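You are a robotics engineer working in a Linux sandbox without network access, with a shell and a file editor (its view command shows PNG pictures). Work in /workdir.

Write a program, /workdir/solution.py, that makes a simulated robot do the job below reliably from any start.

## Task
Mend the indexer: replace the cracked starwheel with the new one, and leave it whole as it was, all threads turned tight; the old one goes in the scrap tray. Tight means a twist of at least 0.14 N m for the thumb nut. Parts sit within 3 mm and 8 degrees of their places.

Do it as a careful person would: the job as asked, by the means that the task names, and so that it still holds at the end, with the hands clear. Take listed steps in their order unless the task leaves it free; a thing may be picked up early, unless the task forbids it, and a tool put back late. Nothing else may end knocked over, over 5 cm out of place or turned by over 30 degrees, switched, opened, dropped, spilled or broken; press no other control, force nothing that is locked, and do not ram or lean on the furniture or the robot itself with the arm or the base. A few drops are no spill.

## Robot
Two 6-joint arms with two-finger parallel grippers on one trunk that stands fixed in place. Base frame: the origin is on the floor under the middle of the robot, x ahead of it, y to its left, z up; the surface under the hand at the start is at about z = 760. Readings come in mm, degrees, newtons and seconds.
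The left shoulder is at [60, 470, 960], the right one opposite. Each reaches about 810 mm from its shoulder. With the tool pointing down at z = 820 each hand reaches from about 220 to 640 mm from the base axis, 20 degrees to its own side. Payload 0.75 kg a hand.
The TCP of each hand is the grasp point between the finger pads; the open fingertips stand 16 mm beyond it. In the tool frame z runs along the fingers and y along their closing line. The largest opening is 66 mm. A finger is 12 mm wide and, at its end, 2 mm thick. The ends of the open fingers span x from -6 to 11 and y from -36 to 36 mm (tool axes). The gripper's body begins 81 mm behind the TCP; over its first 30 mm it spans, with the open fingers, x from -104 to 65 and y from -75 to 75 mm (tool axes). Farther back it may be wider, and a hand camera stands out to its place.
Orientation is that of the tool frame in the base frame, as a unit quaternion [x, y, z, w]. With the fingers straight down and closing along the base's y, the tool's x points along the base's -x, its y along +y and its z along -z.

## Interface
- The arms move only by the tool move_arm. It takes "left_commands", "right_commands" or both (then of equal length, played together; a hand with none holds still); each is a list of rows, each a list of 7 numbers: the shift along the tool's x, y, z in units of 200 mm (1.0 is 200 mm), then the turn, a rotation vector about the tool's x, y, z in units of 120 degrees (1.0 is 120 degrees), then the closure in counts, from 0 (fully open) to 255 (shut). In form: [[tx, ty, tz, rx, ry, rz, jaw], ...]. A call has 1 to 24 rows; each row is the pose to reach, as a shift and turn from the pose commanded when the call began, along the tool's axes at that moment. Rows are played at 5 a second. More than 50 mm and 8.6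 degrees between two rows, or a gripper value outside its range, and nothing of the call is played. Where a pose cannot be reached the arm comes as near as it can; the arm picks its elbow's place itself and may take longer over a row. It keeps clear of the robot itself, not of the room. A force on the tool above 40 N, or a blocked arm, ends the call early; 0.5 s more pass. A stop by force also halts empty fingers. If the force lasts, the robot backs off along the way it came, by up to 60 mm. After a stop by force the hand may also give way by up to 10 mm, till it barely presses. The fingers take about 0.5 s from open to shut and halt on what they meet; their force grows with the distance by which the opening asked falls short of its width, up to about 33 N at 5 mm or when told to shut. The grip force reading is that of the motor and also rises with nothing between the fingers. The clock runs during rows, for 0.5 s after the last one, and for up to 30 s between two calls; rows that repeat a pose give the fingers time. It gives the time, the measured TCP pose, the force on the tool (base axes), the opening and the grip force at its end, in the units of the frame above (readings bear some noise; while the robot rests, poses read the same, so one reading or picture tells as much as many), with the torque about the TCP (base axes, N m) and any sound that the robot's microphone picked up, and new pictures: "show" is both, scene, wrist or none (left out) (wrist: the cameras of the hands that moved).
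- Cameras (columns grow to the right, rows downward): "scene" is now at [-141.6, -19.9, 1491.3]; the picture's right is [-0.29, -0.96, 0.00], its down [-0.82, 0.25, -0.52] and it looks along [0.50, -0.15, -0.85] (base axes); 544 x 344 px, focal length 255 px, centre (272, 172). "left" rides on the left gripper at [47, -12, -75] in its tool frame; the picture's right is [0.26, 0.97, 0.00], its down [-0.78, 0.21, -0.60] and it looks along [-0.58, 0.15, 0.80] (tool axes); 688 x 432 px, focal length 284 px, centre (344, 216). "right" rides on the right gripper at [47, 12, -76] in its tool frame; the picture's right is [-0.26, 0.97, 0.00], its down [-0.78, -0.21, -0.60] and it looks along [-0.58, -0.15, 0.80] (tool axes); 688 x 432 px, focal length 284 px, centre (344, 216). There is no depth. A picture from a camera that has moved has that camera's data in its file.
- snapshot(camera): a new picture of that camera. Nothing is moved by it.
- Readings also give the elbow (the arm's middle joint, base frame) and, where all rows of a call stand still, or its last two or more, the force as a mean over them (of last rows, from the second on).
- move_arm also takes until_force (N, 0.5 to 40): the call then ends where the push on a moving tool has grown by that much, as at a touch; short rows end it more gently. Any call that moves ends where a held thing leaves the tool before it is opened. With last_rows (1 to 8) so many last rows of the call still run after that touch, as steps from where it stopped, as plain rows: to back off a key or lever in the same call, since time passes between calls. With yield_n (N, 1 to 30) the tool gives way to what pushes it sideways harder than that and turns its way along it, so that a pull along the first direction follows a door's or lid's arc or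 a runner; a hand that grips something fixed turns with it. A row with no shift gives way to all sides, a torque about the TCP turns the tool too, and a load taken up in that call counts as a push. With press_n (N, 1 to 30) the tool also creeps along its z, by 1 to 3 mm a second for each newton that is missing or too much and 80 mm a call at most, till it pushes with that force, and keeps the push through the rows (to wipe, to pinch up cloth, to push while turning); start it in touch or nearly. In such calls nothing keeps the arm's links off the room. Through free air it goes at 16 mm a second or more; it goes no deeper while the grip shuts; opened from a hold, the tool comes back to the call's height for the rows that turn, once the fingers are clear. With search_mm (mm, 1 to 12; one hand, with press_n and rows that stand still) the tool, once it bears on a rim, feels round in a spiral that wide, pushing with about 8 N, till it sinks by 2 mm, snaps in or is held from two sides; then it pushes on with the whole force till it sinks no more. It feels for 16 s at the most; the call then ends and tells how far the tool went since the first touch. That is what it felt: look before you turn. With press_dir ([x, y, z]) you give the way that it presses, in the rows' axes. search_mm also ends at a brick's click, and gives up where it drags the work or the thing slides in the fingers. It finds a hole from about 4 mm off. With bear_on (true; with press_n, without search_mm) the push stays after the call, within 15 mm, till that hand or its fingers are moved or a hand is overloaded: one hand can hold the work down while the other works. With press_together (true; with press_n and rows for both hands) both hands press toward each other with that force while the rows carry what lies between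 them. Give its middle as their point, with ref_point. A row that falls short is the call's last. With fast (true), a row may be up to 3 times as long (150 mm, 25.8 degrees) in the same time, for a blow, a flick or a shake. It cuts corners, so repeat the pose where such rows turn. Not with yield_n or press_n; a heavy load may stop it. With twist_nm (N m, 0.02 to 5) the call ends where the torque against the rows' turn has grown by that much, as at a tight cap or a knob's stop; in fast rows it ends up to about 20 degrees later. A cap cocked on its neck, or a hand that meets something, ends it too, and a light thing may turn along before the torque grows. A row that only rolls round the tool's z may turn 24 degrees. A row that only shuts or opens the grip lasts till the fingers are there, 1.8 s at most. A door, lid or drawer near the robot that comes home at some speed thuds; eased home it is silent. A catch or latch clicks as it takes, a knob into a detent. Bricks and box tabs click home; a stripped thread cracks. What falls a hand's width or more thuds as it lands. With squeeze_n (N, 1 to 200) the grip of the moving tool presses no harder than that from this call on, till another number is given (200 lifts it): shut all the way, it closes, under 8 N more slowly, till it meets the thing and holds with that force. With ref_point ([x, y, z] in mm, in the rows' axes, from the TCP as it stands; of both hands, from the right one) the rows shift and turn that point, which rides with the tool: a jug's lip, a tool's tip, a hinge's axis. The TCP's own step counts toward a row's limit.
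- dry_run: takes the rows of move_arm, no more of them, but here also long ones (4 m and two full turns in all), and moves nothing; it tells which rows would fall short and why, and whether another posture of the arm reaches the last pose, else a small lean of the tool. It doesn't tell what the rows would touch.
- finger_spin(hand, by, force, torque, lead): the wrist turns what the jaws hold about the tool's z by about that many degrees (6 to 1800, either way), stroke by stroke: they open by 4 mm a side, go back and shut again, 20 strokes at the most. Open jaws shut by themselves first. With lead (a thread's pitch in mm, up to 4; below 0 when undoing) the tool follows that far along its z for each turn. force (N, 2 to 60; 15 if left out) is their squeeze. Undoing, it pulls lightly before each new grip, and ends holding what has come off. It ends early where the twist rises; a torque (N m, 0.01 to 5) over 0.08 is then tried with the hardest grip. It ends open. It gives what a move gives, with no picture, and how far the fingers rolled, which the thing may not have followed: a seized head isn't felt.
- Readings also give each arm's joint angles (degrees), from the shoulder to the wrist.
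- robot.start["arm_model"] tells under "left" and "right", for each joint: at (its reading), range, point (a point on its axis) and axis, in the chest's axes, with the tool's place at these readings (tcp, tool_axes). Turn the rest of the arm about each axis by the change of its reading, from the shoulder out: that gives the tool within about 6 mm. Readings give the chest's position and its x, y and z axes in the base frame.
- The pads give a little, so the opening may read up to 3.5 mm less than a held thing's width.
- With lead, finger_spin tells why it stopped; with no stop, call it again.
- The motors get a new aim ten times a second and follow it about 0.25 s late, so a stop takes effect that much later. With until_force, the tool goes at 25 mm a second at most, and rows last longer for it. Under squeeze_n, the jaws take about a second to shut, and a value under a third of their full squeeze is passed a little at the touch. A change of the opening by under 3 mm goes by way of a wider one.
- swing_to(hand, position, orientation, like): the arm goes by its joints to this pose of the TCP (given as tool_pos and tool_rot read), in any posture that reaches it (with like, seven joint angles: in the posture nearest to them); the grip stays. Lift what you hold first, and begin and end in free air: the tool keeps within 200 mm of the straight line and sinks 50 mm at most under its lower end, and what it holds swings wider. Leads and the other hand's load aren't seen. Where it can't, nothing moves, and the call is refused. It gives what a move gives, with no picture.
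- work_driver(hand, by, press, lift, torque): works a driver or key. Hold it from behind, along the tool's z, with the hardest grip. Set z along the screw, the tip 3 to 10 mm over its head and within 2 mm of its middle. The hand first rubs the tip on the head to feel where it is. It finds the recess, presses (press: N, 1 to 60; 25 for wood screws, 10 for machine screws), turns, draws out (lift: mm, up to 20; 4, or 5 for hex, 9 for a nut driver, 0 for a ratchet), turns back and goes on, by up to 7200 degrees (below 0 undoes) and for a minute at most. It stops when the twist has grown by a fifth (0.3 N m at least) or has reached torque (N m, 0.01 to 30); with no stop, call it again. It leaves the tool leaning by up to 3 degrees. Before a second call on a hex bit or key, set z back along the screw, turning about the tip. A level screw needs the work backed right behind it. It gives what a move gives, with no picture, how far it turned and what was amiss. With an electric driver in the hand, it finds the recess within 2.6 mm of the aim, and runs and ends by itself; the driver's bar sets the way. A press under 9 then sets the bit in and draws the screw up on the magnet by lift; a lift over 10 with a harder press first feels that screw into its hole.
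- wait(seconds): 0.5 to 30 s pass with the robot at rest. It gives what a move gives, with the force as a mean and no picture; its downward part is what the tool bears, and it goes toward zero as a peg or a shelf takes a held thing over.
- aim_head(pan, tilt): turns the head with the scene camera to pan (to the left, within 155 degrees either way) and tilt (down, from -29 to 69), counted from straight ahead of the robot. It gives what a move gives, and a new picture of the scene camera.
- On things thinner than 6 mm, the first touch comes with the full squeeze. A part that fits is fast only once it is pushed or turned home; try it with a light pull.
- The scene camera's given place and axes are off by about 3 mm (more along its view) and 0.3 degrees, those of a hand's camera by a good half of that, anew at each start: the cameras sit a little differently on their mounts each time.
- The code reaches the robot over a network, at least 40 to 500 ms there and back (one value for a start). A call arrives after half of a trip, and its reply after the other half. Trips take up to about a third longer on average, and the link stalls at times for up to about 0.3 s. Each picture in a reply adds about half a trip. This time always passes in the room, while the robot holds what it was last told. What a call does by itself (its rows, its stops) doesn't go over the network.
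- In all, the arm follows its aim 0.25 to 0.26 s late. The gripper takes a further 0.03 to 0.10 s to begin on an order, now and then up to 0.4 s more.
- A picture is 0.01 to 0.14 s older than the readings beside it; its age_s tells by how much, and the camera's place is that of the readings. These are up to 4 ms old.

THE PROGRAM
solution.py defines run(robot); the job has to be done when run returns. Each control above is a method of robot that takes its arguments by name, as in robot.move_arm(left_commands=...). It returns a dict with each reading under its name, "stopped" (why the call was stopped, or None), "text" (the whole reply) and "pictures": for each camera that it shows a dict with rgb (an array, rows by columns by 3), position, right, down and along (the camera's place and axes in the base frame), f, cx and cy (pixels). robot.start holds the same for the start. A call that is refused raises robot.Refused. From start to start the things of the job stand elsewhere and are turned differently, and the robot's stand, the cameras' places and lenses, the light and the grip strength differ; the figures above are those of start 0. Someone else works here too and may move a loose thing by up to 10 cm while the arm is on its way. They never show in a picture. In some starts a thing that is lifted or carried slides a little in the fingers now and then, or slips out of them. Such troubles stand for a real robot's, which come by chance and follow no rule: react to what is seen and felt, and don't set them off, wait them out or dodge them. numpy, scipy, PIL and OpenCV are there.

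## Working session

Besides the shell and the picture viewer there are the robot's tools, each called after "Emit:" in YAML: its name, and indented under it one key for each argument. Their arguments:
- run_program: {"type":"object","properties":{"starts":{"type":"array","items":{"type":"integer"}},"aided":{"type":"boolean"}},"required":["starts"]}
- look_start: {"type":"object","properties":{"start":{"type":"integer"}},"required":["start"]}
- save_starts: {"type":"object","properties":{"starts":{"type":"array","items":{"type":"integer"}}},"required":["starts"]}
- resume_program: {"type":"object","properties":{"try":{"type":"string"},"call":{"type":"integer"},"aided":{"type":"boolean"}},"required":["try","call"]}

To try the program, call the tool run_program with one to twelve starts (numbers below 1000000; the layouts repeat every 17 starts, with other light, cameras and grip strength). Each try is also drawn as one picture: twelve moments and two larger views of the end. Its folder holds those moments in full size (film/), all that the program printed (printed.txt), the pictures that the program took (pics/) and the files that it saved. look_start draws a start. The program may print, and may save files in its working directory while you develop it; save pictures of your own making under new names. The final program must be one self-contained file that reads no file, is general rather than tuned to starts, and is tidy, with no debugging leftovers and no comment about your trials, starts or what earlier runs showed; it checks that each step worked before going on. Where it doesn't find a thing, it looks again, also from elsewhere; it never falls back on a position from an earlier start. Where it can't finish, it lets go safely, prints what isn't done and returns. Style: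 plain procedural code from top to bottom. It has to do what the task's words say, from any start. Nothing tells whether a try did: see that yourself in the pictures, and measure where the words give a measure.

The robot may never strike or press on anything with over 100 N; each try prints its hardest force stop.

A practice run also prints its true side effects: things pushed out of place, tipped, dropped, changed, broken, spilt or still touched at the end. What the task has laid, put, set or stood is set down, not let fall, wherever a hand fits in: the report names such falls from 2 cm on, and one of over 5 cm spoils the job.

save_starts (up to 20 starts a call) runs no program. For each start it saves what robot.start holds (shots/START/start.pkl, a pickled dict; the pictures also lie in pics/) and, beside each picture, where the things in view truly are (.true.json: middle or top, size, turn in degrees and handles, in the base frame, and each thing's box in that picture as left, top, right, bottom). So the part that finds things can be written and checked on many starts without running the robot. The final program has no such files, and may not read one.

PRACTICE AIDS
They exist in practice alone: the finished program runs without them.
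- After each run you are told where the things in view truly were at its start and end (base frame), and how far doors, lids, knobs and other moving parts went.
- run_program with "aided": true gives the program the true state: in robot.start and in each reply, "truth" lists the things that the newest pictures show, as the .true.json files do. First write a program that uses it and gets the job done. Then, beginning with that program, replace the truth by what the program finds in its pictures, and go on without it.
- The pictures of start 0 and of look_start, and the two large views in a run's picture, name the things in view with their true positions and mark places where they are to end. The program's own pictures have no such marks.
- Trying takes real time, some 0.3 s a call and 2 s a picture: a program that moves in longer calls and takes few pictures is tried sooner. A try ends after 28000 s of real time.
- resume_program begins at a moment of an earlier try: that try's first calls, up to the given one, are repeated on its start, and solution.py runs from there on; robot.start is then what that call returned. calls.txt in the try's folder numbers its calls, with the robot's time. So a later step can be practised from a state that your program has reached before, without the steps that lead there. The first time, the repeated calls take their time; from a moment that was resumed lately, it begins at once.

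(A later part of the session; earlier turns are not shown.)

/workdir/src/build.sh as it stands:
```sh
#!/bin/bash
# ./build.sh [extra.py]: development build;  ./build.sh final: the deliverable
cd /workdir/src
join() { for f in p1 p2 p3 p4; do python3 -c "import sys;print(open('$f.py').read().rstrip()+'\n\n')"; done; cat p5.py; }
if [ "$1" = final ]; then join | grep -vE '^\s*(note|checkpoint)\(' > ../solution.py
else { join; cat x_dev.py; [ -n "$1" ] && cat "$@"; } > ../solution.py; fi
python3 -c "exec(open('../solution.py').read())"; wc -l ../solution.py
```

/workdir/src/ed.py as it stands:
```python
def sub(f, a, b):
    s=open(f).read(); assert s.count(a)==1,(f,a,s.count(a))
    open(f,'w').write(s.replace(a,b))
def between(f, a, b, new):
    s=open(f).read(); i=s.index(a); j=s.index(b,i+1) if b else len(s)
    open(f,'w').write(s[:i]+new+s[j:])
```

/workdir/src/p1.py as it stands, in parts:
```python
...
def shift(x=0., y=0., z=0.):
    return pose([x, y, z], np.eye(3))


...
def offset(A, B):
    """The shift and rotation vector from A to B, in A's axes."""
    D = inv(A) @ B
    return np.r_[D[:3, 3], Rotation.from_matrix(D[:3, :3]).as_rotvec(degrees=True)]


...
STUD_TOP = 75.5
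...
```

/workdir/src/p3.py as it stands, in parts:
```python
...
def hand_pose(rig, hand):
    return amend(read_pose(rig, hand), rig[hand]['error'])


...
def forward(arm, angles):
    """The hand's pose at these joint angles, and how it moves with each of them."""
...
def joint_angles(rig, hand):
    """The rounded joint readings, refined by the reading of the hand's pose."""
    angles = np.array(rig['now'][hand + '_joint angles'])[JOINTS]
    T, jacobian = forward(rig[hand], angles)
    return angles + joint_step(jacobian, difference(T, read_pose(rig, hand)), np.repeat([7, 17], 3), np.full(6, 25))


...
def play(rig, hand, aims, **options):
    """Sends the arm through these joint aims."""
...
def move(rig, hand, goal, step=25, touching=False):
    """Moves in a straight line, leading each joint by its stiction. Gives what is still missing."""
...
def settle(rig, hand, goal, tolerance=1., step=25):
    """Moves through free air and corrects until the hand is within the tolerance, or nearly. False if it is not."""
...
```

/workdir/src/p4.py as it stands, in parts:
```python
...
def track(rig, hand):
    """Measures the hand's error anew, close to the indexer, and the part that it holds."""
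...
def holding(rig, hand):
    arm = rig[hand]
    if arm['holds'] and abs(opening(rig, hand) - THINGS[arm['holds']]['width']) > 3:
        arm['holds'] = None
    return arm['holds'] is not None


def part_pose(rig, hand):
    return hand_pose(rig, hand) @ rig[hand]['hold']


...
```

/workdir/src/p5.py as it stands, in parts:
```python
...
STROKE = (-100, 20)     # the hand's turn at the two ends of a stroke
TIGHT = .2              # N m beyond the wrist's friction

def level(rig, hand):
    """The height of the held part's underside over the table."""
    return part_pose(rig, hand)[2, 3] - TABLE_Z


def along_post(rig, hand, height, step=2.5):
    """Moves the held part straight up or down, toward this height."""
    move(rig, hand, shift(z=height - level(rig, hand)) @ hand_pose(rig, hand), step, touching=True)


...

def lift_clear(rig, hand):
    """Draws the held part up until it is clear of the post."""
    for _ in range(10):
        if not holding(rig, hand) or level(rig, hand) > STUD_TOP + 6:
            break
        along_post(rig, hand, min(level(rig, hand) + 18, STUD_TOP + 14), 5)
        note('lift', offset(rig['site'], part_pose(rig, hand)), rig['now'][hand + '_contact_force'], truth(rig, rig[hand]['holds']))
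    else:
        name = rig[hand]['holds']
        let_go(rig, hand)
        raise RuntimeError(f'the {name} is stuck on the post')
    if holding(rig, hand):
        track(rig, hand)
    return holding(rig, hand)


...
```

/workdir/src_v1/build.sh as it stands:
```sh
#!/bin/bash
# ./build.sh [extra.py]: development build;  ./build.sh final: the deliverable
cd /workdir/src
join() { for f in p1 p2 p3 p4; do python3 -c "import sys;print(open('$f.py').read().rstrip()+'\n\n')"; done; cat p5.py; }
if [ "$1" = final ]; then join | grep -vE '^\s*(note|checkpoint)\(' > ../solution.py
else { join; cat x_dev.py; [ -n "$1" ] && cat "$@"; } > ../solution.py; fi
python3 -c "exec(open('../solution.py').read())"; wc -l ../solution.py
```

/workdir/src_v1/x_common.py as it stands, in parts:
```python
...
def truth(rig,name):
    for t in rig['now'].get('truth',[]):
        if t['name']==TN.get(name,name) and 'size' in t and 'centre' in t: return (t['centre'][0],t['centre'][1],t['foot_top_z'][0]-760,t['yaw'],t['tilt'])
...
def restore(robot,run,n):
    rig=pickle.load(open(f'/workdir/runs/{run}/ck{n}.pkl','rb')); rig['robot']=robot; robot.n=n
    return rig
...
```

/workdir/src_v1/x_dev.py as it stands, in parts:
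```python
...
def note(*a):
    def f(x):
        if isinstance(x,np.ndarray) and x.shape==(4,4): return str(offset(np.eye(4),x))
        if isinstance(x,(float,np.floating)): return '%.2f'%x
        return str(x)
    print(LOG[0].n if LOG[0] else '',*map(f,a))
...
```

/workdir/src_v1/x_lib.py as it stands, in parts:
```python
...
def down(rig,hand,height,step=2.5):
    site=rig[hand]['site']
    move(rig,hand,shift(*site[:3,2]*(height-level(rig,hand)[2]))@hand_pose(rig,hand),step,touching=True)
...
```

```bash
cd /workdir/src && python3 - <<'E'
from ed import *
between('p5.py','def along_post','def lift_clear','''def off_axis(rig, hand):
    return rig['site'][:2, 3] - part_pose(rig, hand)[:2, 3]


def along_post(rig, hand, height, step=2.5):
    """Moves the held part up or down the post, toward this height."""
    way = shift(*off_axis(rig, hand), height - level(rig, hand))
    move(rig, hand, way @ hand_pose(rig, hand), step, touching=True)


def wiggle(rig, hand, radius, twist):
    """Feels round the post's axis in a spiral with the wrist, while shoulder and elbow push down."""
    angles, centre = joint_angles(rig, hand), off_axis(rig, hand)
    sway = inv(forward(rig[hand], angles)[1][:2, 3:5])
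    aims = []
    for k in range(1, 25):
        size, a = min(1, k / 14, (24 - k) / 2), k * np.pi / 4
        aims.append(angles + np.r_[PUSH, sway @ (centre + size * radius * np.array([np.cos(a), np.sin(a)])),
                                   size * twist * np.sin(k * np.pi / 6)])
    play(rig, hand, aims)


def past(rig, hand, ledge):
    """Whether the held part is round the post and below this ledge."""
    note('level', ledge, offset(rig['site'], part_pose(rig, hand)), rig['now'][hand + '_contact_force'], truth(rig, rig[hand]['holds']))
    return level(rig, hand) < ledge - 3 and norm(off_axis(rig, hand)) < 4


def pass_ledge(rig, hand, ledge, radius, twist):
    """Lowers the held part past an edge on which it may catch."""
    for _ in range(2):
        for act in (lambda: along_post(rig, hand, ledge - 5.5), lambda: wiggle(rig, hand, radius, twist)):
            act()
            if not holding(rig, hand) or past(rig, hand, ledge):
                return holding(rig, hand)
    return False


''')
sub('p5.py',"TIGHT = .2 ","PUSH = (0, 1.3, .3)      # how far the arm's first three joints aim ahead for a light push down\nTIGHT = .2 ")
E
cat > x6.py <<'E'
def show(rig,h,tag): note(tag,offset(rig['site'],part_pose(rig,h)),rig['now'][h+'_contact_force'],truth(rig,rig[h]['holds']),'t',rig['now']['time'])
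def main(robot):
    rig=restore(robot,'017_start4',289); h='right'; arm=rig[h]
    for dx,dy in((0,0),(2,0),(0,2),(-2,0),(0,-2),(1.5,1.5),(-1.5,-1.5),(1.5,-1.5),(-1.5,1.5),(0,0),(0,0),(0,0)):
        settle(rig,h,rig['site']@shift(0,0,STUD_TOP+6)@inv(arm['hold']),.8,6); track(rig,h)
        site=rig['site']; rig['site']=site@shift(dx,dy)
        settle(rig,h,rig['site']@shift(0,0,STUD_TOP+6)@inv(arm['hold']),.8,6); show(rig,h,f'AIM {dx} {dy}')
        print('RESULT',pass_ledge(rig,h,STUD_TOP,3.5,0)); rig['site']=site
        along_post(rig,h,STUD_TOP+12,4)
E
./build.sh x6.py
```

```text
1197 ../solution.py
```

Emit:
resume_program:
  try: "017_start4"
  call: 289
  aided: true

```text
start 4: the program ran to its end; ended at 617 s after 135 calls; force stops 0; side effects: geneva nut is still touched; picture: runs/018_start4/film.png
truly, at the start (base frame, mm): new starwheel middle [480.0, -241.0, 770.0], turned -161.0 degrees; thrust collar middle [460.0, -38.0, 817.0], turned -90.0 degrees; thumb nut middle [460.0, -38.0, 831.0], turned -90.0 degrees; cracked starwheel middle [460.0, -38.0, 801.0], turned -90.0 degrees; scrap tray top [370.0, 120.0, 764.0], turned -90.0 degrees; scrap tray middle [370.0, 120.0, 771.0], turned -90.0 degrees; driver disc middle [462.0, -95.0, 794.0], turned to 0.0 degrees (shut 0.0, open 360.0); indexer leaflet middle [545.0, 297.0, 893.0], turned -91.0 degrees
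truly, at the end (base frame, mm): new starwheel middle [460.0, -38.0, 801.0], turned -91.0 degrees; thrust collar middle [460.0, -38.0, 817.0], turned -91.0 degrees; thumb nut middle [459.0, -39.0, 855.0], turned -117.0 degrees; cracked starwheel middle [373.0, 114.0, 774.0], turned -91.0 degrees; scrap tray top [370.0, 120.0, 764.0], turned -90.0 degrees; driver disc middle [462.0, -95.0, 794.0], turned to 0.0 degrees (shut 0.0, open 360.0); scrap tray middle [370.0, 120.0, 771.0], turned -90.0 degrees; indexer leaflet middle [545.0, 297.0, 893.0], turned -91.0 degrees; model railcar middle [873.0, -18.0, 802.0], turned -93.0 degrees; rail car board middle [866.0, -148.0, 783.0], turned -90.0 degrees; model carrier middle [721.0, 302.0, 805.0], turned -91.0 degrees; model tram middle [869.0, -184.0, 798.0], turned -93.0 degrees
truly, parts that move: driver disc turns from 0 (shut) to 360 (open) degrees: 0 at the start, 0 to 0 on the way, 0 at the end
l 75.50 [ 0.5  0.3 72.7  0.1 -0.3 -0. ] [6.7, 4.3, -2.1] (460.0, -39.0, 73.0, -116.0, 1)
372 level 75.50 [ 0.7  1.  69.3  0.  -0.  -0.3] [-5.9, -6.4, 1.1] (460.0, -38.0, 70.0, -116.0, 0)
RESULT True
      375 trim r [465.3 -34.1 873. ] [ -1.8  -1.5 -11.   -0.7   0.8   0. ] [-5.3, -5.5, -0.6] 23.1
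      376 move r [462.1 -35.7 853.9] [ 1.4  0.1  8.1  0.3 -0.6 -0.3] [-7.2, -8.9, -1.3] 23.1
378 held 0.86 [  0.9   0.  -20.5   0.1  -0.3   7.3]
378 site 0.76 [-0.1 -0.2  0.1 -0.   0.  -0. ] [ 3.4  3.1 -1.9 -1.2 -1.9 -1.4]
383 AIM 1.5 -1.5 [-0.3 -0.9 82.6 -0.1  0.2 -0.1] [-2.3, -3.5, 0.4] (462.0, -40.0, 83.0, -116.0, 0) t 554.30
384 level 75.50 [ 0.3  0.7 75.5 -0.1 -0.   0.1] [-4.4, -5.3, 3.3] (462.0, -39.0, 76.0, -116.0, 0)
385 level 75.50 [-2.1  1.1 69.1 -0.7  0.1  0.4] [9.2, 8.3, 4.8] (460.0, -38.0, 70.0, -115.0, 0)
RESULT True
389 held 0.87 [  0.9  -0.  -20.5   0.1  -0.3   7.6]
389 site 0.78 [ 0.1  0.4 -0.1  0.1 -0.   0.2] [ 3.4  2.9 -1.7 -1.3 -1.9 -1.6]
394 AIM -1.5 1.5 [-0.3  0.9 81.6  0.2 -0.2  0.1] [9.4, 8.5, -1.4] (459.0, -35.0, 82.0, -116.0, 1) t 570.50
395 level 75.50 [-0.6  1.2 75.6  0.3 -0.3  0.1] [8.5, 11.1, 1.1] (458.0, -35.0, 76.0, -116.0, 2)
396 level 75.50 [ 0.6 -2.1 69.1 -0.6 -0.4 -0. ] [-6.7, -8.6, -2.1] (460.0, -38.0, 70.0, -115.0, 0)
RESULT True
399 held 0.94 [  0.3  -0.2 -23.   -0.2   5.4   9.2]
399 site 0.76 [ 0.2 -0.2 -0.1 -0.1 -0.  -0.1] [ 3.2  2.8 -1.7 -1.1 -1.9 -1.4]
405 AIM 0 0 [ 0.7 -1.1 81.9  0.1 -0.2 -0.2] [1.2, 0.5, -2.8] (461.0, -38.0, 82.0, -115.0, 2) t 586.50
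406 level 75.50 [ 0.1  0.1 74.   0.3  0.  -0.1] [-1.1, -2.3, 2.6] (461.0, -37.0, 74.0, -115.0, 2)
407 level 75.50 [-0.7 -0.9 69.1 -0.   0.4 -0.2] [-0.7, -1.2, 1.9] (460.0, -38.0, 70.0, -115.0, 0)
RESULT True
412 held 0.99 [  0.3  -0.2 -23.1  -0.1   5.4  10.4]
412 site 0.74 [-0.  -0.1 -0.1 -0.  -0.4 -0.2] [ 4.   2.8 -1.6 -1.1 -1.5 -1.2]
413 AIM 0 0 [ 0.6  0.4 81.1  0.3  0.4  0.5] [-7.6, -8.6, -1.1] (460.0, -37.0, 82.0, -116.0, 0) t 599.60
414 level 75.50 [ 1.1  1.  74.3  0.4  0.2  0.4] [2.9, 2.3, 11.4] (461.0, -37.0, 75.0, -116.0, 1)
415 level 75.50 [-0.1 -0.7 68.4 -0.4  0.6  0.4] [-1.9, -3.5, 4.2] (460.0, -38.0, 70.0, -116.0, 0)
RESULT True
419 held 0.92 [  0.3  -0.2 -23.   -0.1   5.4  10.6]
419 site 0.67 [ 0.3 -0.4 -0.4  0.1 -0.1 -0.2] [ 4.   3.4 -1.2 -1.2 -1.3 -1. ]
422 AIM 0 0 [-0.2  1.1 82.   0.1 -0.  -0.1] [3.6, 4.3, 0.1] (460.0, -37.0, 82.0, -117.0, 1) t 613.70
423 level 75.50 [ 0.2 -0.1 69.1  0.2 -0.1 -0. ] [6.1, 8.3, 6.1] (460.0, -38.0, 70.0, -117.0, 0)
RESULT True
```

```bash
cd /workdir; cut -c1-160 runs/$(ls runs | tail -1)/printed.txt
```

```text
299 held 0.91 [ -0.4   0.  -20.4   0.1  -0.3 -22.9]
299 site 0.83 [ 0.6 -0.6  0.1 -0.3 -0.5  0. ] [ 4.2  2.9 -1.8 -1.  -1.2 -1.4]
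      304 trim r [465.6 -34.  872.7] [ -1.1  -1.8 -10.7  -0.7   0.6  -0. ] [-5.5, -5.3, -1.3] 23.7
      305 move r [464.  -36.3 851.3] [ 0.5  0.5 10.7  0.6 -0.6  0.1] [-8.3, -7.6, -0.8] 23.7
308 AIM 0 0 [ 1.9  1.8 86.3  0.7 -0.7 -0.1] [2.7, 1.6, 1.6] (462.0, -36.0, 86.0, -118.0, 2) t 455.20
309 level 75.50 [-0.3 -0.4 69.3  0.5 -0.5 -0.2] [12.6, 12.8, -2.4] (460.0, -38.0, 70.0, -118.0, 0)
RESULT True
318 held 0.92 [ -0.2   0.1 -20.7   0.1  -0.3   1.8]
318 site 0.76 [ 0.1  0.7 -0.1  0.2  0.4 -0.1] [ 3.3  2.5 -1.8 -1.1 -1.6 -1.3]
      319 move r [467.1 -34.6 870.6] [-0.8 -1.3 -8.4 -0.4  0.7 -0.2] [-7.9, -9.0, -0.4] 23.7
322 AIM 2 0 [ 0.7 -0.1 82.6  0.2  0.  -0.3] [6.7, 6.7, -2.5] (463.0, -37.0, 83.0, -117.0, 1) t 470.40
323 level 75.50 [ 0.5  0.1 75.6  0.4 -0.1 -0.2] [9.5, 9.7, 1.4] (463.0, -37.0, 76.0, -117.0, 1)
324 level 75.50 [-3.2 -0.7 69.2 -0.2  0.4  0.1] [7.6, 8.5, 5.3] (460.0, -38.0, 70.0, -115.0, 0)
RESULT True
331 held 0.88 [ -0.1  -0.  -20.6   0.1  -0.3   4.5]
331 site 0.77 [-0.3 -0.2 -0.   0.1 -0.1  0.1] [ 3.7  2.8 -1.8 -1.2 -1.6 -1.4]
332 AIM 0 2 [-0.  -0.8 80.7  0.2  0.2  1.2] [-6.2, -5.9, 0.5] (461.0, -36.0, 81.0, -116.0, 1) t 485.70
333 level 75.50 [ 0.1 -1.6 74.2 -0.2  0.3  0.7] [4.0, 4.4, 11.3] (460.0, -37.0, 74.0, -117.0, 0)
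334 level 75.50 [-0.7 -2.4 69.1 -0.6  0.8  0.2] [1.2, 0.7, 7.0] (460.0, -38.0, 70.0, -117.0, 0)
RESULT True
338 held 0.92 [ -0.1  -0.  -20.4   0.1  -0.3   4.2]
338 site 0.73 [ 0.  -0.5 -0.  -0.1 -0.  -0. ] [ 3.8  3.3 -1.8 -1.2 -1.5 -1.4]
342 AIM -2 0 [ 0.5  0.5 81.8 -0.1 -0.3 -0.1] [11.0, 11.5, -1.0] (459.0, -37.0, 82.0, -117.0, 2) t 500.80
343 level 75.50 [ 0.   0.1 74.7  0.2 -0.8 -0.3] [7.7, 7.6, -0.7] (458.0, -38.0, 74.0, -117.0, 2)
344 level 75.50 [ 1.2 -0.1 69.2  0.2 -0.9 -0.4] [10.4, 10.6, 5.0] (460.0, -38.0, 70.0, -115.0, 0)
RESULT True
350 held 0.95 [  0.6  -0.  -20.6   0.1  -0.3   7.1]
350 site 0.76 [ 0.   0.6 -0.  -0.   0.2  0. ] [ 3.5  2.6 -1.7 -1.1 -1.7 -1.4]
352 AIM 0 -2 [ 0.2 -0.5 83.1 -0.1 -0.1  0.3] [-8.2, -9.3, -1.3] (461.0, -40.0, 83.0, -117.0, 1) t 515.50
353 level 75.50 [-0.4  1.4 69.2  0.1 -0.2  0.1] [-1.8, -1.1, 4.9] (460.0, -38.0, 70.0, -117.0, 0)
RESULT True
355 held 0.87 [  0.6  -0.  -20.6   0.1  -0.3   6.5]
355 site 0.75 [-0.2 -0.2 -0.1  0.1  0.1  0.1] [ 3.5  2.9 -1.7 -1.2 -1.8 -1.5]
358 AIM 1.5 1.5 [ 0.1 -1.1 81.2 -0.3  0.3  0.2] [1.4, 2.3, 1.1] (462.0, -37.0, 81.0, -116.0, 0) t 522.70
359 level 75.50 [-2.2 -2.  69.4 -0.5  0.7  0.1] [4.5, 4.3, 5.5] (460.0, -38.0, 70.0, -116.0, 0)
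RESULT True
363 held 0.94 [  0.7  -0.1 -20.5   0.1  -0.3   7. ]
363 site 0.76 [-0.   0.   0.1  0.   0.1 -0.1] [ 3.4  2.9 -1.8 -1.2 -1.9 -1.4]
370 AIM -1.5 -1.5 [ 1.2  0.8 81.   0.2 -0.4 -0. ] [6.7, 7.3, 0.5] (460.0, -38.0, 81.0, -116.0, 1) t 535.60
371 level 75.50 [ 0.5  0.3 72.7  0.1 -0.3 -0. ] [6.7, 4.3, -2.1] (460.0, -39.0, 73.0, -116.0, 1)
372 level 75.50 [ 0.7  1.  69.3  0.  -0.  -0.3] [-5.9, -6.4, 1.1] (460.0, -38.0, 70.0, -116.0, 0)
RESULT True
      375 trim r [465.3 -34.1 873. ] [ -1.8  -1.5 -11.   -0.7   0.8   0. ] [-5.3, -5.5, -0.6] 23.1
      376 move r [462.1 -35.7 853.9] [ 1.4  0.1  8.1  0.3 -0.6 -0.3] [-7.2, -8.9, -1.3] 23.1
378 held 0.86 [  0.9   0.  -20.5   0.1  -0.3   7.3]
378 site 0.76 [-0.1 -0.2  0.1 -0.   0.  -0. ] [ 3.4  3.1 -1.9 -1.2 -1.9 -1.4]
383 AIM 1.5 -1.5 [-0.3 -0.9 82.6 -0.1  0.2 -0.1] [-2.3, -3.5, 0.4] (462.0, -40.0, 83.0, -116.0, 0) t 554.30
384 level 75.50 [ 0.3  0.7 75.5 -0.1 -0.   0.1] [-4.4, -5.3, 3.3] (462.0, -39.0, 76.0, -116.0, 0)
385 level 75.50 [-2.1  1.1 69.1 -0.7  0.1  0.4] [9.2, 8.3, 4.8] (460.0, -38.0, 70.0, -115.0, 0)
RESULT True
389 held 0.87 [  0.9  -0.  -20.5   0.1  -0.3   7.6]
389 site 0.78 [ 0.1  0.4 -0.1  0.1 -0.   0.2] [ 3.4  2.9 -1.7 -1.3 -1.9 -1.6]
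394 AIM -1.5 1.5 [-0.3  0.9 81.6  0.2 -0.2  0.1] [9.4, 8.5, -1.4] (459.0, -35.0, 82.0, -116.0, 1) t 570.50
395 level 75.50 [-0.6  1.2 75.6  0.3 -0.3  0.1] [8.5, 11.1, 1.1] (458.0, -35.0, 76.0, -116.0, 2)
396 level 75.50 [ 0.6 -2.1 69.1 -0.6 -0.4 -0. ] [-6.7, -8.6, -2.1] (460.0, -38.0, 70.0, -115.0, 0)
RESULT True
399 held 0.94 [  0.3  -0.2 -23.   -0.2   5.4   9.2]
399 site 0.76 [ 0.2 -0.2 -0.1 -0.1 -0.  -0.1] [ 3.2  2.8 -1.7 -1.1 -1.9 -1.4]
405 AIM 0 0 [ 0.7 -1.1 81.9  0.1 -0.2 -0.2] [1.2, 0.5, -2.8] (461.0, -38.0, 82.0, -115.0, 2) t 586.50
406 level 75.50 [ 0.1  0.1 74.   0.3  0.  -0.1] [-1.1, -2.3, 2.6] (461.0, -37.0, 74.0, -115.0, 2)
407 level 75.50 [-0.7 -0.9 69.1 -0.   0.4 -0.2] [-0.7, -1.2, 1.9] (460.0, -38.0, 70.0, -115.0, 0)
RESULT True
412 held 0.99 [  0.3  -0.2 -23.1  -0.1   5.4  10.4]
412 site 0.74 [-0.  -0.1 -0.1 -0.  -0.4 -0.2] [ 4.   2.8 -1.6 -1.1 -1.5 -1.2]
413 AIM 0 0 [ 0.6  0.4 81.1  0.3  0.4  0.5] [-7.6, -8.6, -1.1] (460.0, -37.0, 82.0, -116.0, 0) t 599.60
414 level 75.50 [ 1.1  1.  74.3  0.4  0.2  0.4] [2.9, 2.3, 11.4] (461.0, -37.0, 75.0, -116.0, 1)
415 level 75.50 [-0.1 -0.7 68.4 -0.4  0.6  0.4] [-1.9, -3.5, 4.2] (460.0, -38.0, 70.0, -116.0, 0)
RESULT True
419 held 0.92 [  0.3  -0.2 -23.   -0.1   5.4  10.6]
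419 site 0.67 [ 0.3 -0.4 -0.4  0.1 -0.1 -0.2] [ 4.   3.4 -1.2 -1.2 -1.3 -1. ]
422 AIM 0 0 [-0.2  1.1 82.   0.1 -0.  -0.1] [3.6, 4.3, 0.1] (460.0, -37.0, 82.0, -117.0, 1) t 613.70
423 level 75.50 [ 0.2 -0.1 69.1  0.2 -0.1 -0. ] [6.1, 8.3, 6.1] (460.0, -38.0, 70.0, -117.0, 0)
RESULT True
```

```bash
cd /workdir/src && ls -la && cat build.sh && cat p1*.py
```

```text
total 112
drwxr-xr-x 2 agent agent  4096 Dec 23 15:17 .
drwxr-xr-x 9 agent agent  4096 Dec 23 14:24 ..
-rwxr-xr-x 1 agent agent   460 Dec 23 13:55 build.sh
-rw-r--r-- 1 agent agent   252 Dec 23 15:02 ed.py
-rw-r--r-- 1 agent agent  6117 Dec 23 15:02 p1.py
-rw-r--r-- 1 agent agent 10646 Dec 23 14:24 p2.py
-rw-r--r-- 1 agent agent  8681 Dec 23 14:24 p3.py
-rw-r--r-- 1 agent agent 12548 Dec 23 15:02 p4.py
-rw-r--r-- 1 agent agent 11754 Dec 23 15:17 p5.py
-rw-r--r-- 1 agent agent  1246 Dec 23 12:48 x1.py
-rw-r--r-- 1 agent agent  1270 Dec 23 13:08 x2.py
-rw-r--r-- 1 agent agent  1370 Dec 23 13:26 x3.py
-rw-r--r-- 1 agent agent   483 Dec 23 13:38 x4.py
-rw-r--r-- 1 agent agent  1383 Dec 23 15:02 x5.py
-rw-r--r-- 1 agent agent   713 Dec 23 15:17 x6.py
-rw-r--r-- 1 agent agent  1635 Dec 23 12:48 x_common.py
-rw-r--r-- 1 agent agent  1970 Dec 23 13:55 x_dev.py
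-rw-r--r-- 1 agent agent  1492 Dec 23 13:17 x_lib.py
#!/bin/bash
# ./build.sh [extra.py]: development build;  ./build.sh final: the deliverable
cd /workdir/src
join() { for f in p1 p2 p3 p4; do python3 -c "import sys;print(open('$f.py').read().rstrip()+'\n\n')"; done; cat p5.py; }
if [ "$1" = final ]; then join | grep -vE '^\s*(note|checkpoint)\(' > ../solution.py
else { join; cat x_dev.py; [ -n "$1" ] && cat "$@"; } > ../solution.py; fi
python3 -c "exec(open('../solution.py').read())"; wc -l ../solution.py
"""Replaces the cracked starwheel of a Geneva indexer.

Lengths are in mm and angles in degrees. Poses are upright 4 x 4 matrices: a part's pose lies in the middle of its
underside, the indexer's on the table under its post, a hand's at the TCP. The arms' readings are off by some
millimetres and degrees. Each hand therefore measures its own error against the indexer, whenever it sees it.
"""
import cv2
import numpy as np
from numpy.linalg import inv, norm
from scipy.spatial.transform import Rotation


# ---------------------------------------------------------------- poses

def pose(position, rotation):
    T = np.eye(4)
    T[:3, :3], T[:3, 3] = rotation, position
    return T


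def shift(x=0., y=0., z=0.):
    return pose([x, y, z], np.eye(3))


def nudge(v):
    """The pose of a shift and a rotation vector."""
    return pose(v[:3], Rotation.from_rotvec(v[3:], degrees=True).as_matrix())


def turn(angle):
    return nudge([0, 0, 0, 0, 0, angle])


def offset(A, B):
    """The shift and rotation vector from A to B, in A's axes."""
    D = inv(A) @ B
    return np.r_[D[:3, 3], Rotation.from_matrix(D[:3, :3]).as_rotvec(degrees=True)]


def difference(A, B):
    """The shift and rotation vector from A to B, in the base's axes."""
    return (offset(A, B).reshape(2, 3) @ A[:3, :3].T).ravel()


def amend(T, v):
    """The pose, shifted and turned about its own origin by a difference."""
    return pose(T[:3, 3] + v[:3], nudge(v)[:3, :3] @ T[:3, :3])


def apply(T, points):
    return np.asarray(points) @ T[:3, :3].T + T[:3, 3]


def apart(A, B):
    return norm(A[:2, 3] - B[:2, 3])


def yaw(T):
    return np.degrees(np.arctan2(T[1, 0], T[0, 0]))


# ---------------------------------------------------------------- the things, as sets of upright prisms

def arc(x, y, radius, start=0, end=360):
    a = np.radians(np.linspace(start, end, int(abs(end - start) / 4) + 2))
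    return np.c_[x + radius * np.cos(a), y + radius * np.sin(a)]


def rectangle(x0, x1, y0, y1):
    return np.array([[x0, y0], [x1, y0], [x1, y1], [x0, y1]], float)


def rounded_rectangle(x, y, radius):
    corners = rectangle(radius - x, x - radius, radius - y, y - radius)
    return np.vstack([arc(*corner, radius, 90 * k + 180, 90 * k + 270) for k, corner in enumerate(corners)])


def corner_angle(a, b, opposite):
    return np.degrees(np.arccos((a * a + b * b - opposite * opposite) / (2 * a * b)))


def prism(outline, bottom, top, gap=1.5, hollow=False):
    """A prism over a counter-clockwise outline, sampled every gap. Hollow ones (bores, labels) hide nothing."""
    ring = np.vstack([outline, outline[:1]])
    ring = ring[np.r_[True, norm(np.diff(ring, axis=0), axis=1) > 1e-6]]
    steps = np.diff(ring, axis=0)
    tangents = steps / norm(steps, axis=1, keepdims=True)
    along = np.r_[0, np.cumsum(norm(steps, axis=1))]
    s = np.arange(gap / 2, along[-1], gap)
    k = np.searchsorted(along, s) - 1
    origin = outline.min(0) - 1
    inside = np.zeros(((outline.max(0) + 1 - origin) * 4).astype(int)[::-1] + 1, np.uint8)
    cv2.fillPoly(inside, [np.round((outline - origin) * 64).astype(np.int32)], 1, shift=4)
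    return dict(corners=ring[:-1], sides=tangents, points=ring[k] + tangents[k] * (s - along[k])[:, None],
                tangents=tangents[k], bottom=bottom, top=top, hollow=hollow, origin=origin,
                inside=cv2.erode(inside, np.ones((5, 5), np.uint8)) > 0)


def star_outline(tip=39.6, slot=3.5, root=14.9, hollow=28.55, centres=56):
    span = corner_angle(centres, hollow, tip)
    mouth = np.sqrt(tip ** 2 - slot ** 2)
    notch = np.array([[mouth, -slot], [root, -slot], [root, slot], [mouth, slot]]) @ turn(45)[:2, :2].T
    quarter = np.vstack([arc(centres, 0, hollow, 180 + span, 180 - span), notch])
    return np.vstack([quarter @ turn(a)[:2, :2].T for a in (0, 90, 180, 270)])


def fluted_outline(radius=12.5, depth=.9, flutes=14):
    a = np.linspace(0, 2 * np.pi, 6 * flutes, endpoint=False)
    return np.c_[np.cos(a), np.sin(a)] * np.c_[radius - depth * np.abs(np.sin(a * flutes / 2))]


def driver_outline(radius=27.9, relief=40.3, centres=56):
    a, b = corner_angle(centres, radius, relief), corner_angle(centres, relief, radius)
    return np.vstack([arc(0, -centres, radius, a - 90, 270 - a), arc(0, -2 * centres, relief, 90 + b, 90 - b)])


TABLE_Z = 760
PLATE = (-67.9, 55.6, -126.7, 62.7)
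STUD_TOP = 75.5
FRAME = [prism(rectangle(*PLATE), 0, 18.6, 2.5),
         prism(rectangle(-65.6, -54.4, -43.6, 45.3), 0, 18.8, 2.5, hollow=True),
         prism(driver_outline(), 29.4, 38.8),
         prism(arc(18.9, -56, 5.8), 38.8, 61.4),
         prism(arc(0, 0, 9.7), 18.6, 31),
         prism(arc(0, 0, 3.9), 31, 63.5),
         prism(arc(0, 0, 2.9), 63.5, STUD_TOP)]
WHEEL = [prism(star_outline(), 0, 7.8), prism(arc(0, 0, 11.8), 7.8, 20), prism(arc(0, 0, 4.2), 0, 20, hollow=True)]
COLLAR = [prism(arc(0, 0, 14.9), 0, 12), prism(arc(0, 0, 4.5), 0, 12, hollow=True)]
NUT = [prism(fluted_outline(), 4.5, 14, .7), prism(arc(0, 0, 3.2), 0, 14, .7, hollow=True)]
TRAY = [prism(rounded_rectangle(57.5, 62.5, 7), 20.5, 22, 2.5)]

# period: the turn after which it looks the same (0 if round); seat: its height on the post;
# grip: the TCP's height over its underside; width: the opening when it is held
THINGS = {
    'thumb nut': dict(model=NUT, colour='yellow', radius=12.5, height=14, period=360 / 14, seat=64, grip=20, width=23.5),
    'collar': dict(model=COLLAR, colour='blue', radius=15, height=12, period=0, seat=51, grip=19, width=29),
    'old wheel': dict(model=WHEEL, colour='yellow', radius=40, height=20, period=90, seat=31, grip=27, width=23),
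    'new wheel': dict(model=WHEEL, colour='yellow', radius=40, height=20, period=90, seat=31, grip=27, width=23),
    'scrap tray': dict(model=TRAY, colour='red', radius=65, height=22, period=180),
}


def raised(model, height):
    return [dict(s, bottom=s['bottom'] + height, top=s['top'] + height) for s in model]


def assembly(names):
    """The indexer with these parts on its post."""
    return FRAME + [s for name in names for s in raised(THINGS[name]['model'], THINGS[name]['seat'])]
```

```bash
cd /workdir/src && cat p2*.py
```

```text
# ---------------------------------------------------------------- pictures

FLIP = pose([0, 0, 0], np.diag([-1., 1, -1]))       # between a hand's upright axes and its tool's axes
RAY_STEPS = np.array([1, 2, 3, 4.5, 6, 8, 10, 12, 15, 18, 21, 24, 28, 32, 36, 41, 46, 52, 58])

# One finger in the tool's axes, y counted from its pad: two convex hulls, and three edges that the camera sees.
FINGER_HULLS = [
    np.array([[9, 0, 17.5], [9, 2, 17.5], [-2, 0, 17.5], [-2, 2, 17.5], [-19, 7, -58], [-19, 30, -58], [21, 5, -37],
              [15, 27, -40], [-19, 0, -30]]),
    np.array([[x, y, z] for y in (6, 32)
              for x, z in ((20, -37), (25, -41), (27, -47), (26, -53), (20, -58), (-19, -66), (-19, -58))])]
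FINGER_EDGES = [([7.5, .1, 16.6], [1, 0, 16.4], 8), ([8.34, 4.51, 14], [14.23, 15.7, -14], 20),
                ([-2.57, .3, 14], [-18.23, 4.56, -30], 24)]


def camera_pose(picture):
    axes = np.array([picture['right'], picture['down'], picture['along']]).T
    return pose(picture['position'], Rotation.from_matrix(axes).as_matrix())


def make_view(picture, camera):
    red, green, blue = picture['rgb'].astype(np.float32).transpose(2, 0, 1)
    return dict(rgb=picture['rgb'], camera=camera, inverse=inv(camera), f=picture['f'],
                centre=np.array([picture['cx'], picture['cy']]) - .5, free=np.ones(red.shape, bool),
                features=np.dstack([(red + green + blue) / 3, red - green, (red + green) / 2 - blue]))


def project(view, points):
    q = apply(view['inverse'], points)
    return view['f'] * q[:, :2] / np.maximum(q[:, 2:], 1) + view['centre']


def mask_fingers(view, tool, width):
    free = view['free'].astype(np.uint8)
    for side in (-1, 1):
        for hull in FINGER_HULLS:
            pixels = project(view, apply(tool, (hull + [0, width / 2, 0]) * [1, side, 1]))
            cv2.fillConvexPoly(free, cv2.convexHull(np.clip(pixels, -5000, 5000).astype(np.int32)), 0)
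    view['free'] = cv2.erode(free, np.ones((7, 7), np.uint8)) > 0


def in_sight(view, pixels):
    i = np.round(pixels).astype(int)
    ok = (i >= 0).all(1) & (i < view['free'].shape[::-1]).all(1)
    ok[ok] = view['free'][i[ok, 1], i[ok, 0]]
    return ok


def hidden(model, points, eye):
    rays = (eye - points) / norm(eye - points, axis=1, keepdims=True)
    probes = points[:, None] + RAY_STEPS[:, None] * rays[:, None]
    hit = np.zeros(probes.shape[:2], bool)
    for s in model:
        if not s['hollow']:
            near = (probes[..., 2] > s['bottom'] + .1) & (probes[..., 2] < s['top'] - .1)
            i = ((probes[near][:, :2] - s['origin']) * 4 + .5).astype(int).clip(0, np.array(s['inside'].shape[::-1]) - 1)
            hit[near] |= s['inside'][i[:, 1], i[:, 0]]
    return hit.any(1)


def faces_eye(points, tangents, eye):
    return tangents[:, 1] * (eye[0] - points[:, 0]) > tangents[:, 0] * (eye[1] - points[:, 1])


def prism_edges(s, eye):
    """Points and directions of a prism's rims and silhouette, as seen from above."""
    front = faces_eye(s['points'], s['tangents'], eye) & (not s['hollow'])
    level = np.pad(s['tangents'], ((0, 0), (0, 1)))
    points = [np.insert(s['points'], 2, s['top'], axis=1), np.insert(s['points'][front], 2, s['bottom'], axis=1)]
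    directions = [level, level[front]]
    front = faces_eye(s['corners'], s['sides'], eye) & (not s['hollow'])
    heights = np.arange(s['bottom'] + 1, s['top'] - .5, 1.5)
    for corner in s['corners'][front != np.roll(front, 1)]:
        points.append(np.c_[np.tile(corner, (len(heights), 1)), heights])
        directions.append(np.tile([0., 0, 1], (len(heights), 1)))
    return np.vstack(points), np.vstack(directions)


def visible_edges(view, model, T, others=()):
    """The model's edges that neither it nor the others, given as (model, pose), hide."""
    eye = apply(inv(T), view['camera'][:3, 3])
    points, directions = map(np.vstack, zip(*[prism_edges(s, eye) for s in model]))
    for other, U in [(model, T), *others]:
        keep = ~hidden(other, apply(inv(U) @ T, points), apply(inv(U) @ T, eye))
        points, directions = points[keep], directions[keep]
    return points, directions


def pixels_and_normals(view, T, points, directions):
    pixels = project(view, apply(T, points))
    along = project(view, apply(T, points + .1 * directions)) - pixels
    along /= norm(along, axis=1, keepdims=True) + 1e-9
    return pixels, along[:, ::-1] * [-1, 1]


def nearest_edges(view, pixels, normals, reach):
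    """The distance along each normal to the likeliest edge in the picture, and its strength from 0 to 1."""
    d = np.arange(-reach - 1.5, reach + 1.51, .5)
    profile = 0
    for side in (-1.2, 0, 1.2):
        at = pixels[:, None] + d[:, None] * normals[:, None] + side * normals[:, None, ::-1] * [1, -1]
        profile += cv2.remap(view['features'], at.astype(np.float32), None, cv2.INTER_LINEAR,
                             borderMode=cv2.BORDER_REPLICATE) / 3
    slope = norm(profile[:, 4:] - profile[:, :-4], axis=2)
    mid, d = slope[:, 1:-1], d[3:-3]
    strength = np.where((mid >= slope[:, :-2]) & (mid > slope[:, 2:]), mid ** 2 / (mid ** 2 + 20 ** 2), 0)
    k = np.argmax(strength * mid ** .25 * np.exp(-(d / reach) ** 2), axis=1)
    i = np.arange(len(k))
    a, b, c = slope[i, k], slope[i, k + 1], slope[i, k + 2]
    return d[k] + np.clip(.25 * (a - c) / np.minimum(a - 2 * b + c, -1e-6), -.25, .25), strength[i, k]


def fit_edges(view, T, points, directions, expected, spread, reach):
    """One round of pulling a pose onto the picture's edges. Gives it with the share of edges that agree."""
    pixels, normals = pixels_and_normals(view, T, points, directions)
    ok = in_sight(view, pixels)
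    if ok.sum() < 25:
        return T, 0.
    points, pixels, normals = points[ok], pixels[ok], normals[ok]
    miss, strength = nearest_edges(view, pixels, normals, reach)
    jacobian = np.stack([((project(view, apply(T @ nudge(.01 * e), points)) - pixels) * normals).sum(1) * 100
                         for e in np.eye(6)], 1)
    stiffness = np.diag(1 / np.square(spread))
    pull = stiffness @ offset(T, expected)
    step = np.zeros(6)
    for _ in range(6):
        weighted = jacobian.T * .3 * strength / (1 + (4 * (miss - jacobian @ step) / reach) ** 2) ** 2
        step = np.linalg.solve(weighted @ jacobian + stiffness, weighted @ miss + pull)
    return T @ nudge(step), np.mean((np.abs(miss - jacobian @ step) < 1) & (strength > .25))


def fit(view, model, T, spread, others=()):
    """The model's pose in the picture, within about spread of T, and the quality of the match from 0 to 1."""
    expected, quality = T, 0.
    for reach in (8, 6, 5, 4, 3, 2, 2):
        T, quality = fit_edges(view, T, *visible_edges(view, model, T, others), expected, spread, reach)
    return T, quality


def edge_maps(view):
    """For each of eight directions, how near each pixel is to an edge that faces that way."""
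    if 'maps' not in view:
        smooth = cv2.GaussianBlur(view['features'], (0, 0), 1)
        gx, gy = cv2.Sobel(smooth, -1, 1, 0) / 4, cv2.Sobel(smooth, -1, 0, 1) / 4
        xx, yy, xy = (gx * gx).sum(2), (gy * gy).sum(2), (gx * gy).sum(2)
        maps = []
        for a in np.arange(8) * np.pi / 4:
            m = np.clip(((xx - yy) * np.cos(a) + 2 * xy * np.sin(a)) / (xx + yy + 25 ** 2), 0, 1) ** 2
            m = cv2.GaussianBlur(cv2.dilate(m.astype(np.float32), np.ones((3, 3))), (0, 0), 1.3)
            maps.append(np.pad(np.where(view['free'], m, .2), 1, constant_values=.2))
        view['maps'] = np.array(maps)
    return view['maps']


def match(view, model, guesses, reach, spread, others=()):
    """Slides each guessed pose about on its level, by up to reach pixels, then fits the best three."""
    maps = edge_maps(view)
    grid = np.arange(-reach, reach + 1, 2)
    found = []
    for T in guesses:
        points, directions = visible_edges(view, model, T, others)
        if len(points) < 25:
            continue
        few = slice(None, None, len(points) // 300 + 1)
        pixels, normals = pixels_and_normals(view, T, points[few], directions[few])
        k = np.round(np.arctan2(normals[:, 1], normals[:, 0]) * 8 / np.pi).astype(int) % 8
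        i = np.round(pixels).astype(int) + 1
        u, v = np.clip(i[:, :1] + grid, 0, maps.shape[2] - 1), np.clip(i[:, 1:] + grid, 0, maps.shape[1] - 1)
        score = maps[k[:, None, None], v[:, :, None], u[:, None, :]].mean(0)
        row, column = np.unravel_index(score.argmax(), score.shape)
        middle = apply(T, points.mean(0))
        pixel = project(view, [middle])[0] + grid[[column, row]]
        ray = view['camera'][:3, :3] @ [*(pixel - view['centre']), view['f']]
        way = view['camera'][:3, 3] - middle
        found.append((score.max(), shift(*(way - ray * way[2] / ray[2])) @ T))
    found.sort(key=lambda f: -f[0])
    return max((fit(view, model, T, spread, others) for _, T in found[:3]), key=lambda f: f[1], default=(guesses[0], 0.))


def blobs(view, colour, radius, height):
    """Upright poses on the table under patches of this colour and about this radius, the clearest first."""
    red, green, blue = view['rgb'].astype(np.float32).transpose(2, 0, 1)
    excess = dict(red=red - np.maximum(green, blue), yellow=np.minimum(red, green) - blue,
                  blue=blue - np.maximum(red, green))[colour]
    tint = np.clip(excess / (view['rgb'].max(2) + np.float32(30)), 0, .4) * view['free']
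    x, y = np.mgrid[140:660:2., -520:520:2.]
    pixels = project(view, np.c_[x.ravel(), y.ravel(), np.full(x.size, TABLE_Z + height)])
    plan = cv2.remap(tint, pixels.reshape(*x.shape, 2).clip(-9, 9999).astype(np.float32), None, cv2.INTER_LINEAR)
    score = cv2.GaussianBlur(plan, (0, 0), radius / 4) - cv2.GaussianBlur(plan, (0, 0), radius / 2)
    peaks = np.argwhere((score == cv2.dilate(score, np.ones((int(radius), int(radius))))) & (score > .02))
    return [shift(x[i, j], y[i, j], TABLE_Z) for i, j in sorted(peaks, key=lambda p: -score[p[0], p[1]])]


def camera_mount(picture, tool, width):
    """Where a hand's camera really sits on its tool, from the fingers in its picture."""
    view = make_view(picture, camera_pose(picture))
    points, directions = [], []
    for a, b, count in FINGER_EDGES:
        for side in (-1, 1):
            line = (np.linspace(a, b, count) + [0, width / 2, 0]) * [1, side, 1]
            points.append(line)
            directions.append(np.gradient(line, axis=0))
    T = tool
    for reach in (14, 12, 10, 8, 6, 4, 3, 2, 2):
        T, _ = fit_edges(view, T, np.vstack(points), np.vstack(directions), tool, [3, 3, 3, .02, .02, .02], reach)
    return inv(T) @ view['camera']
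```

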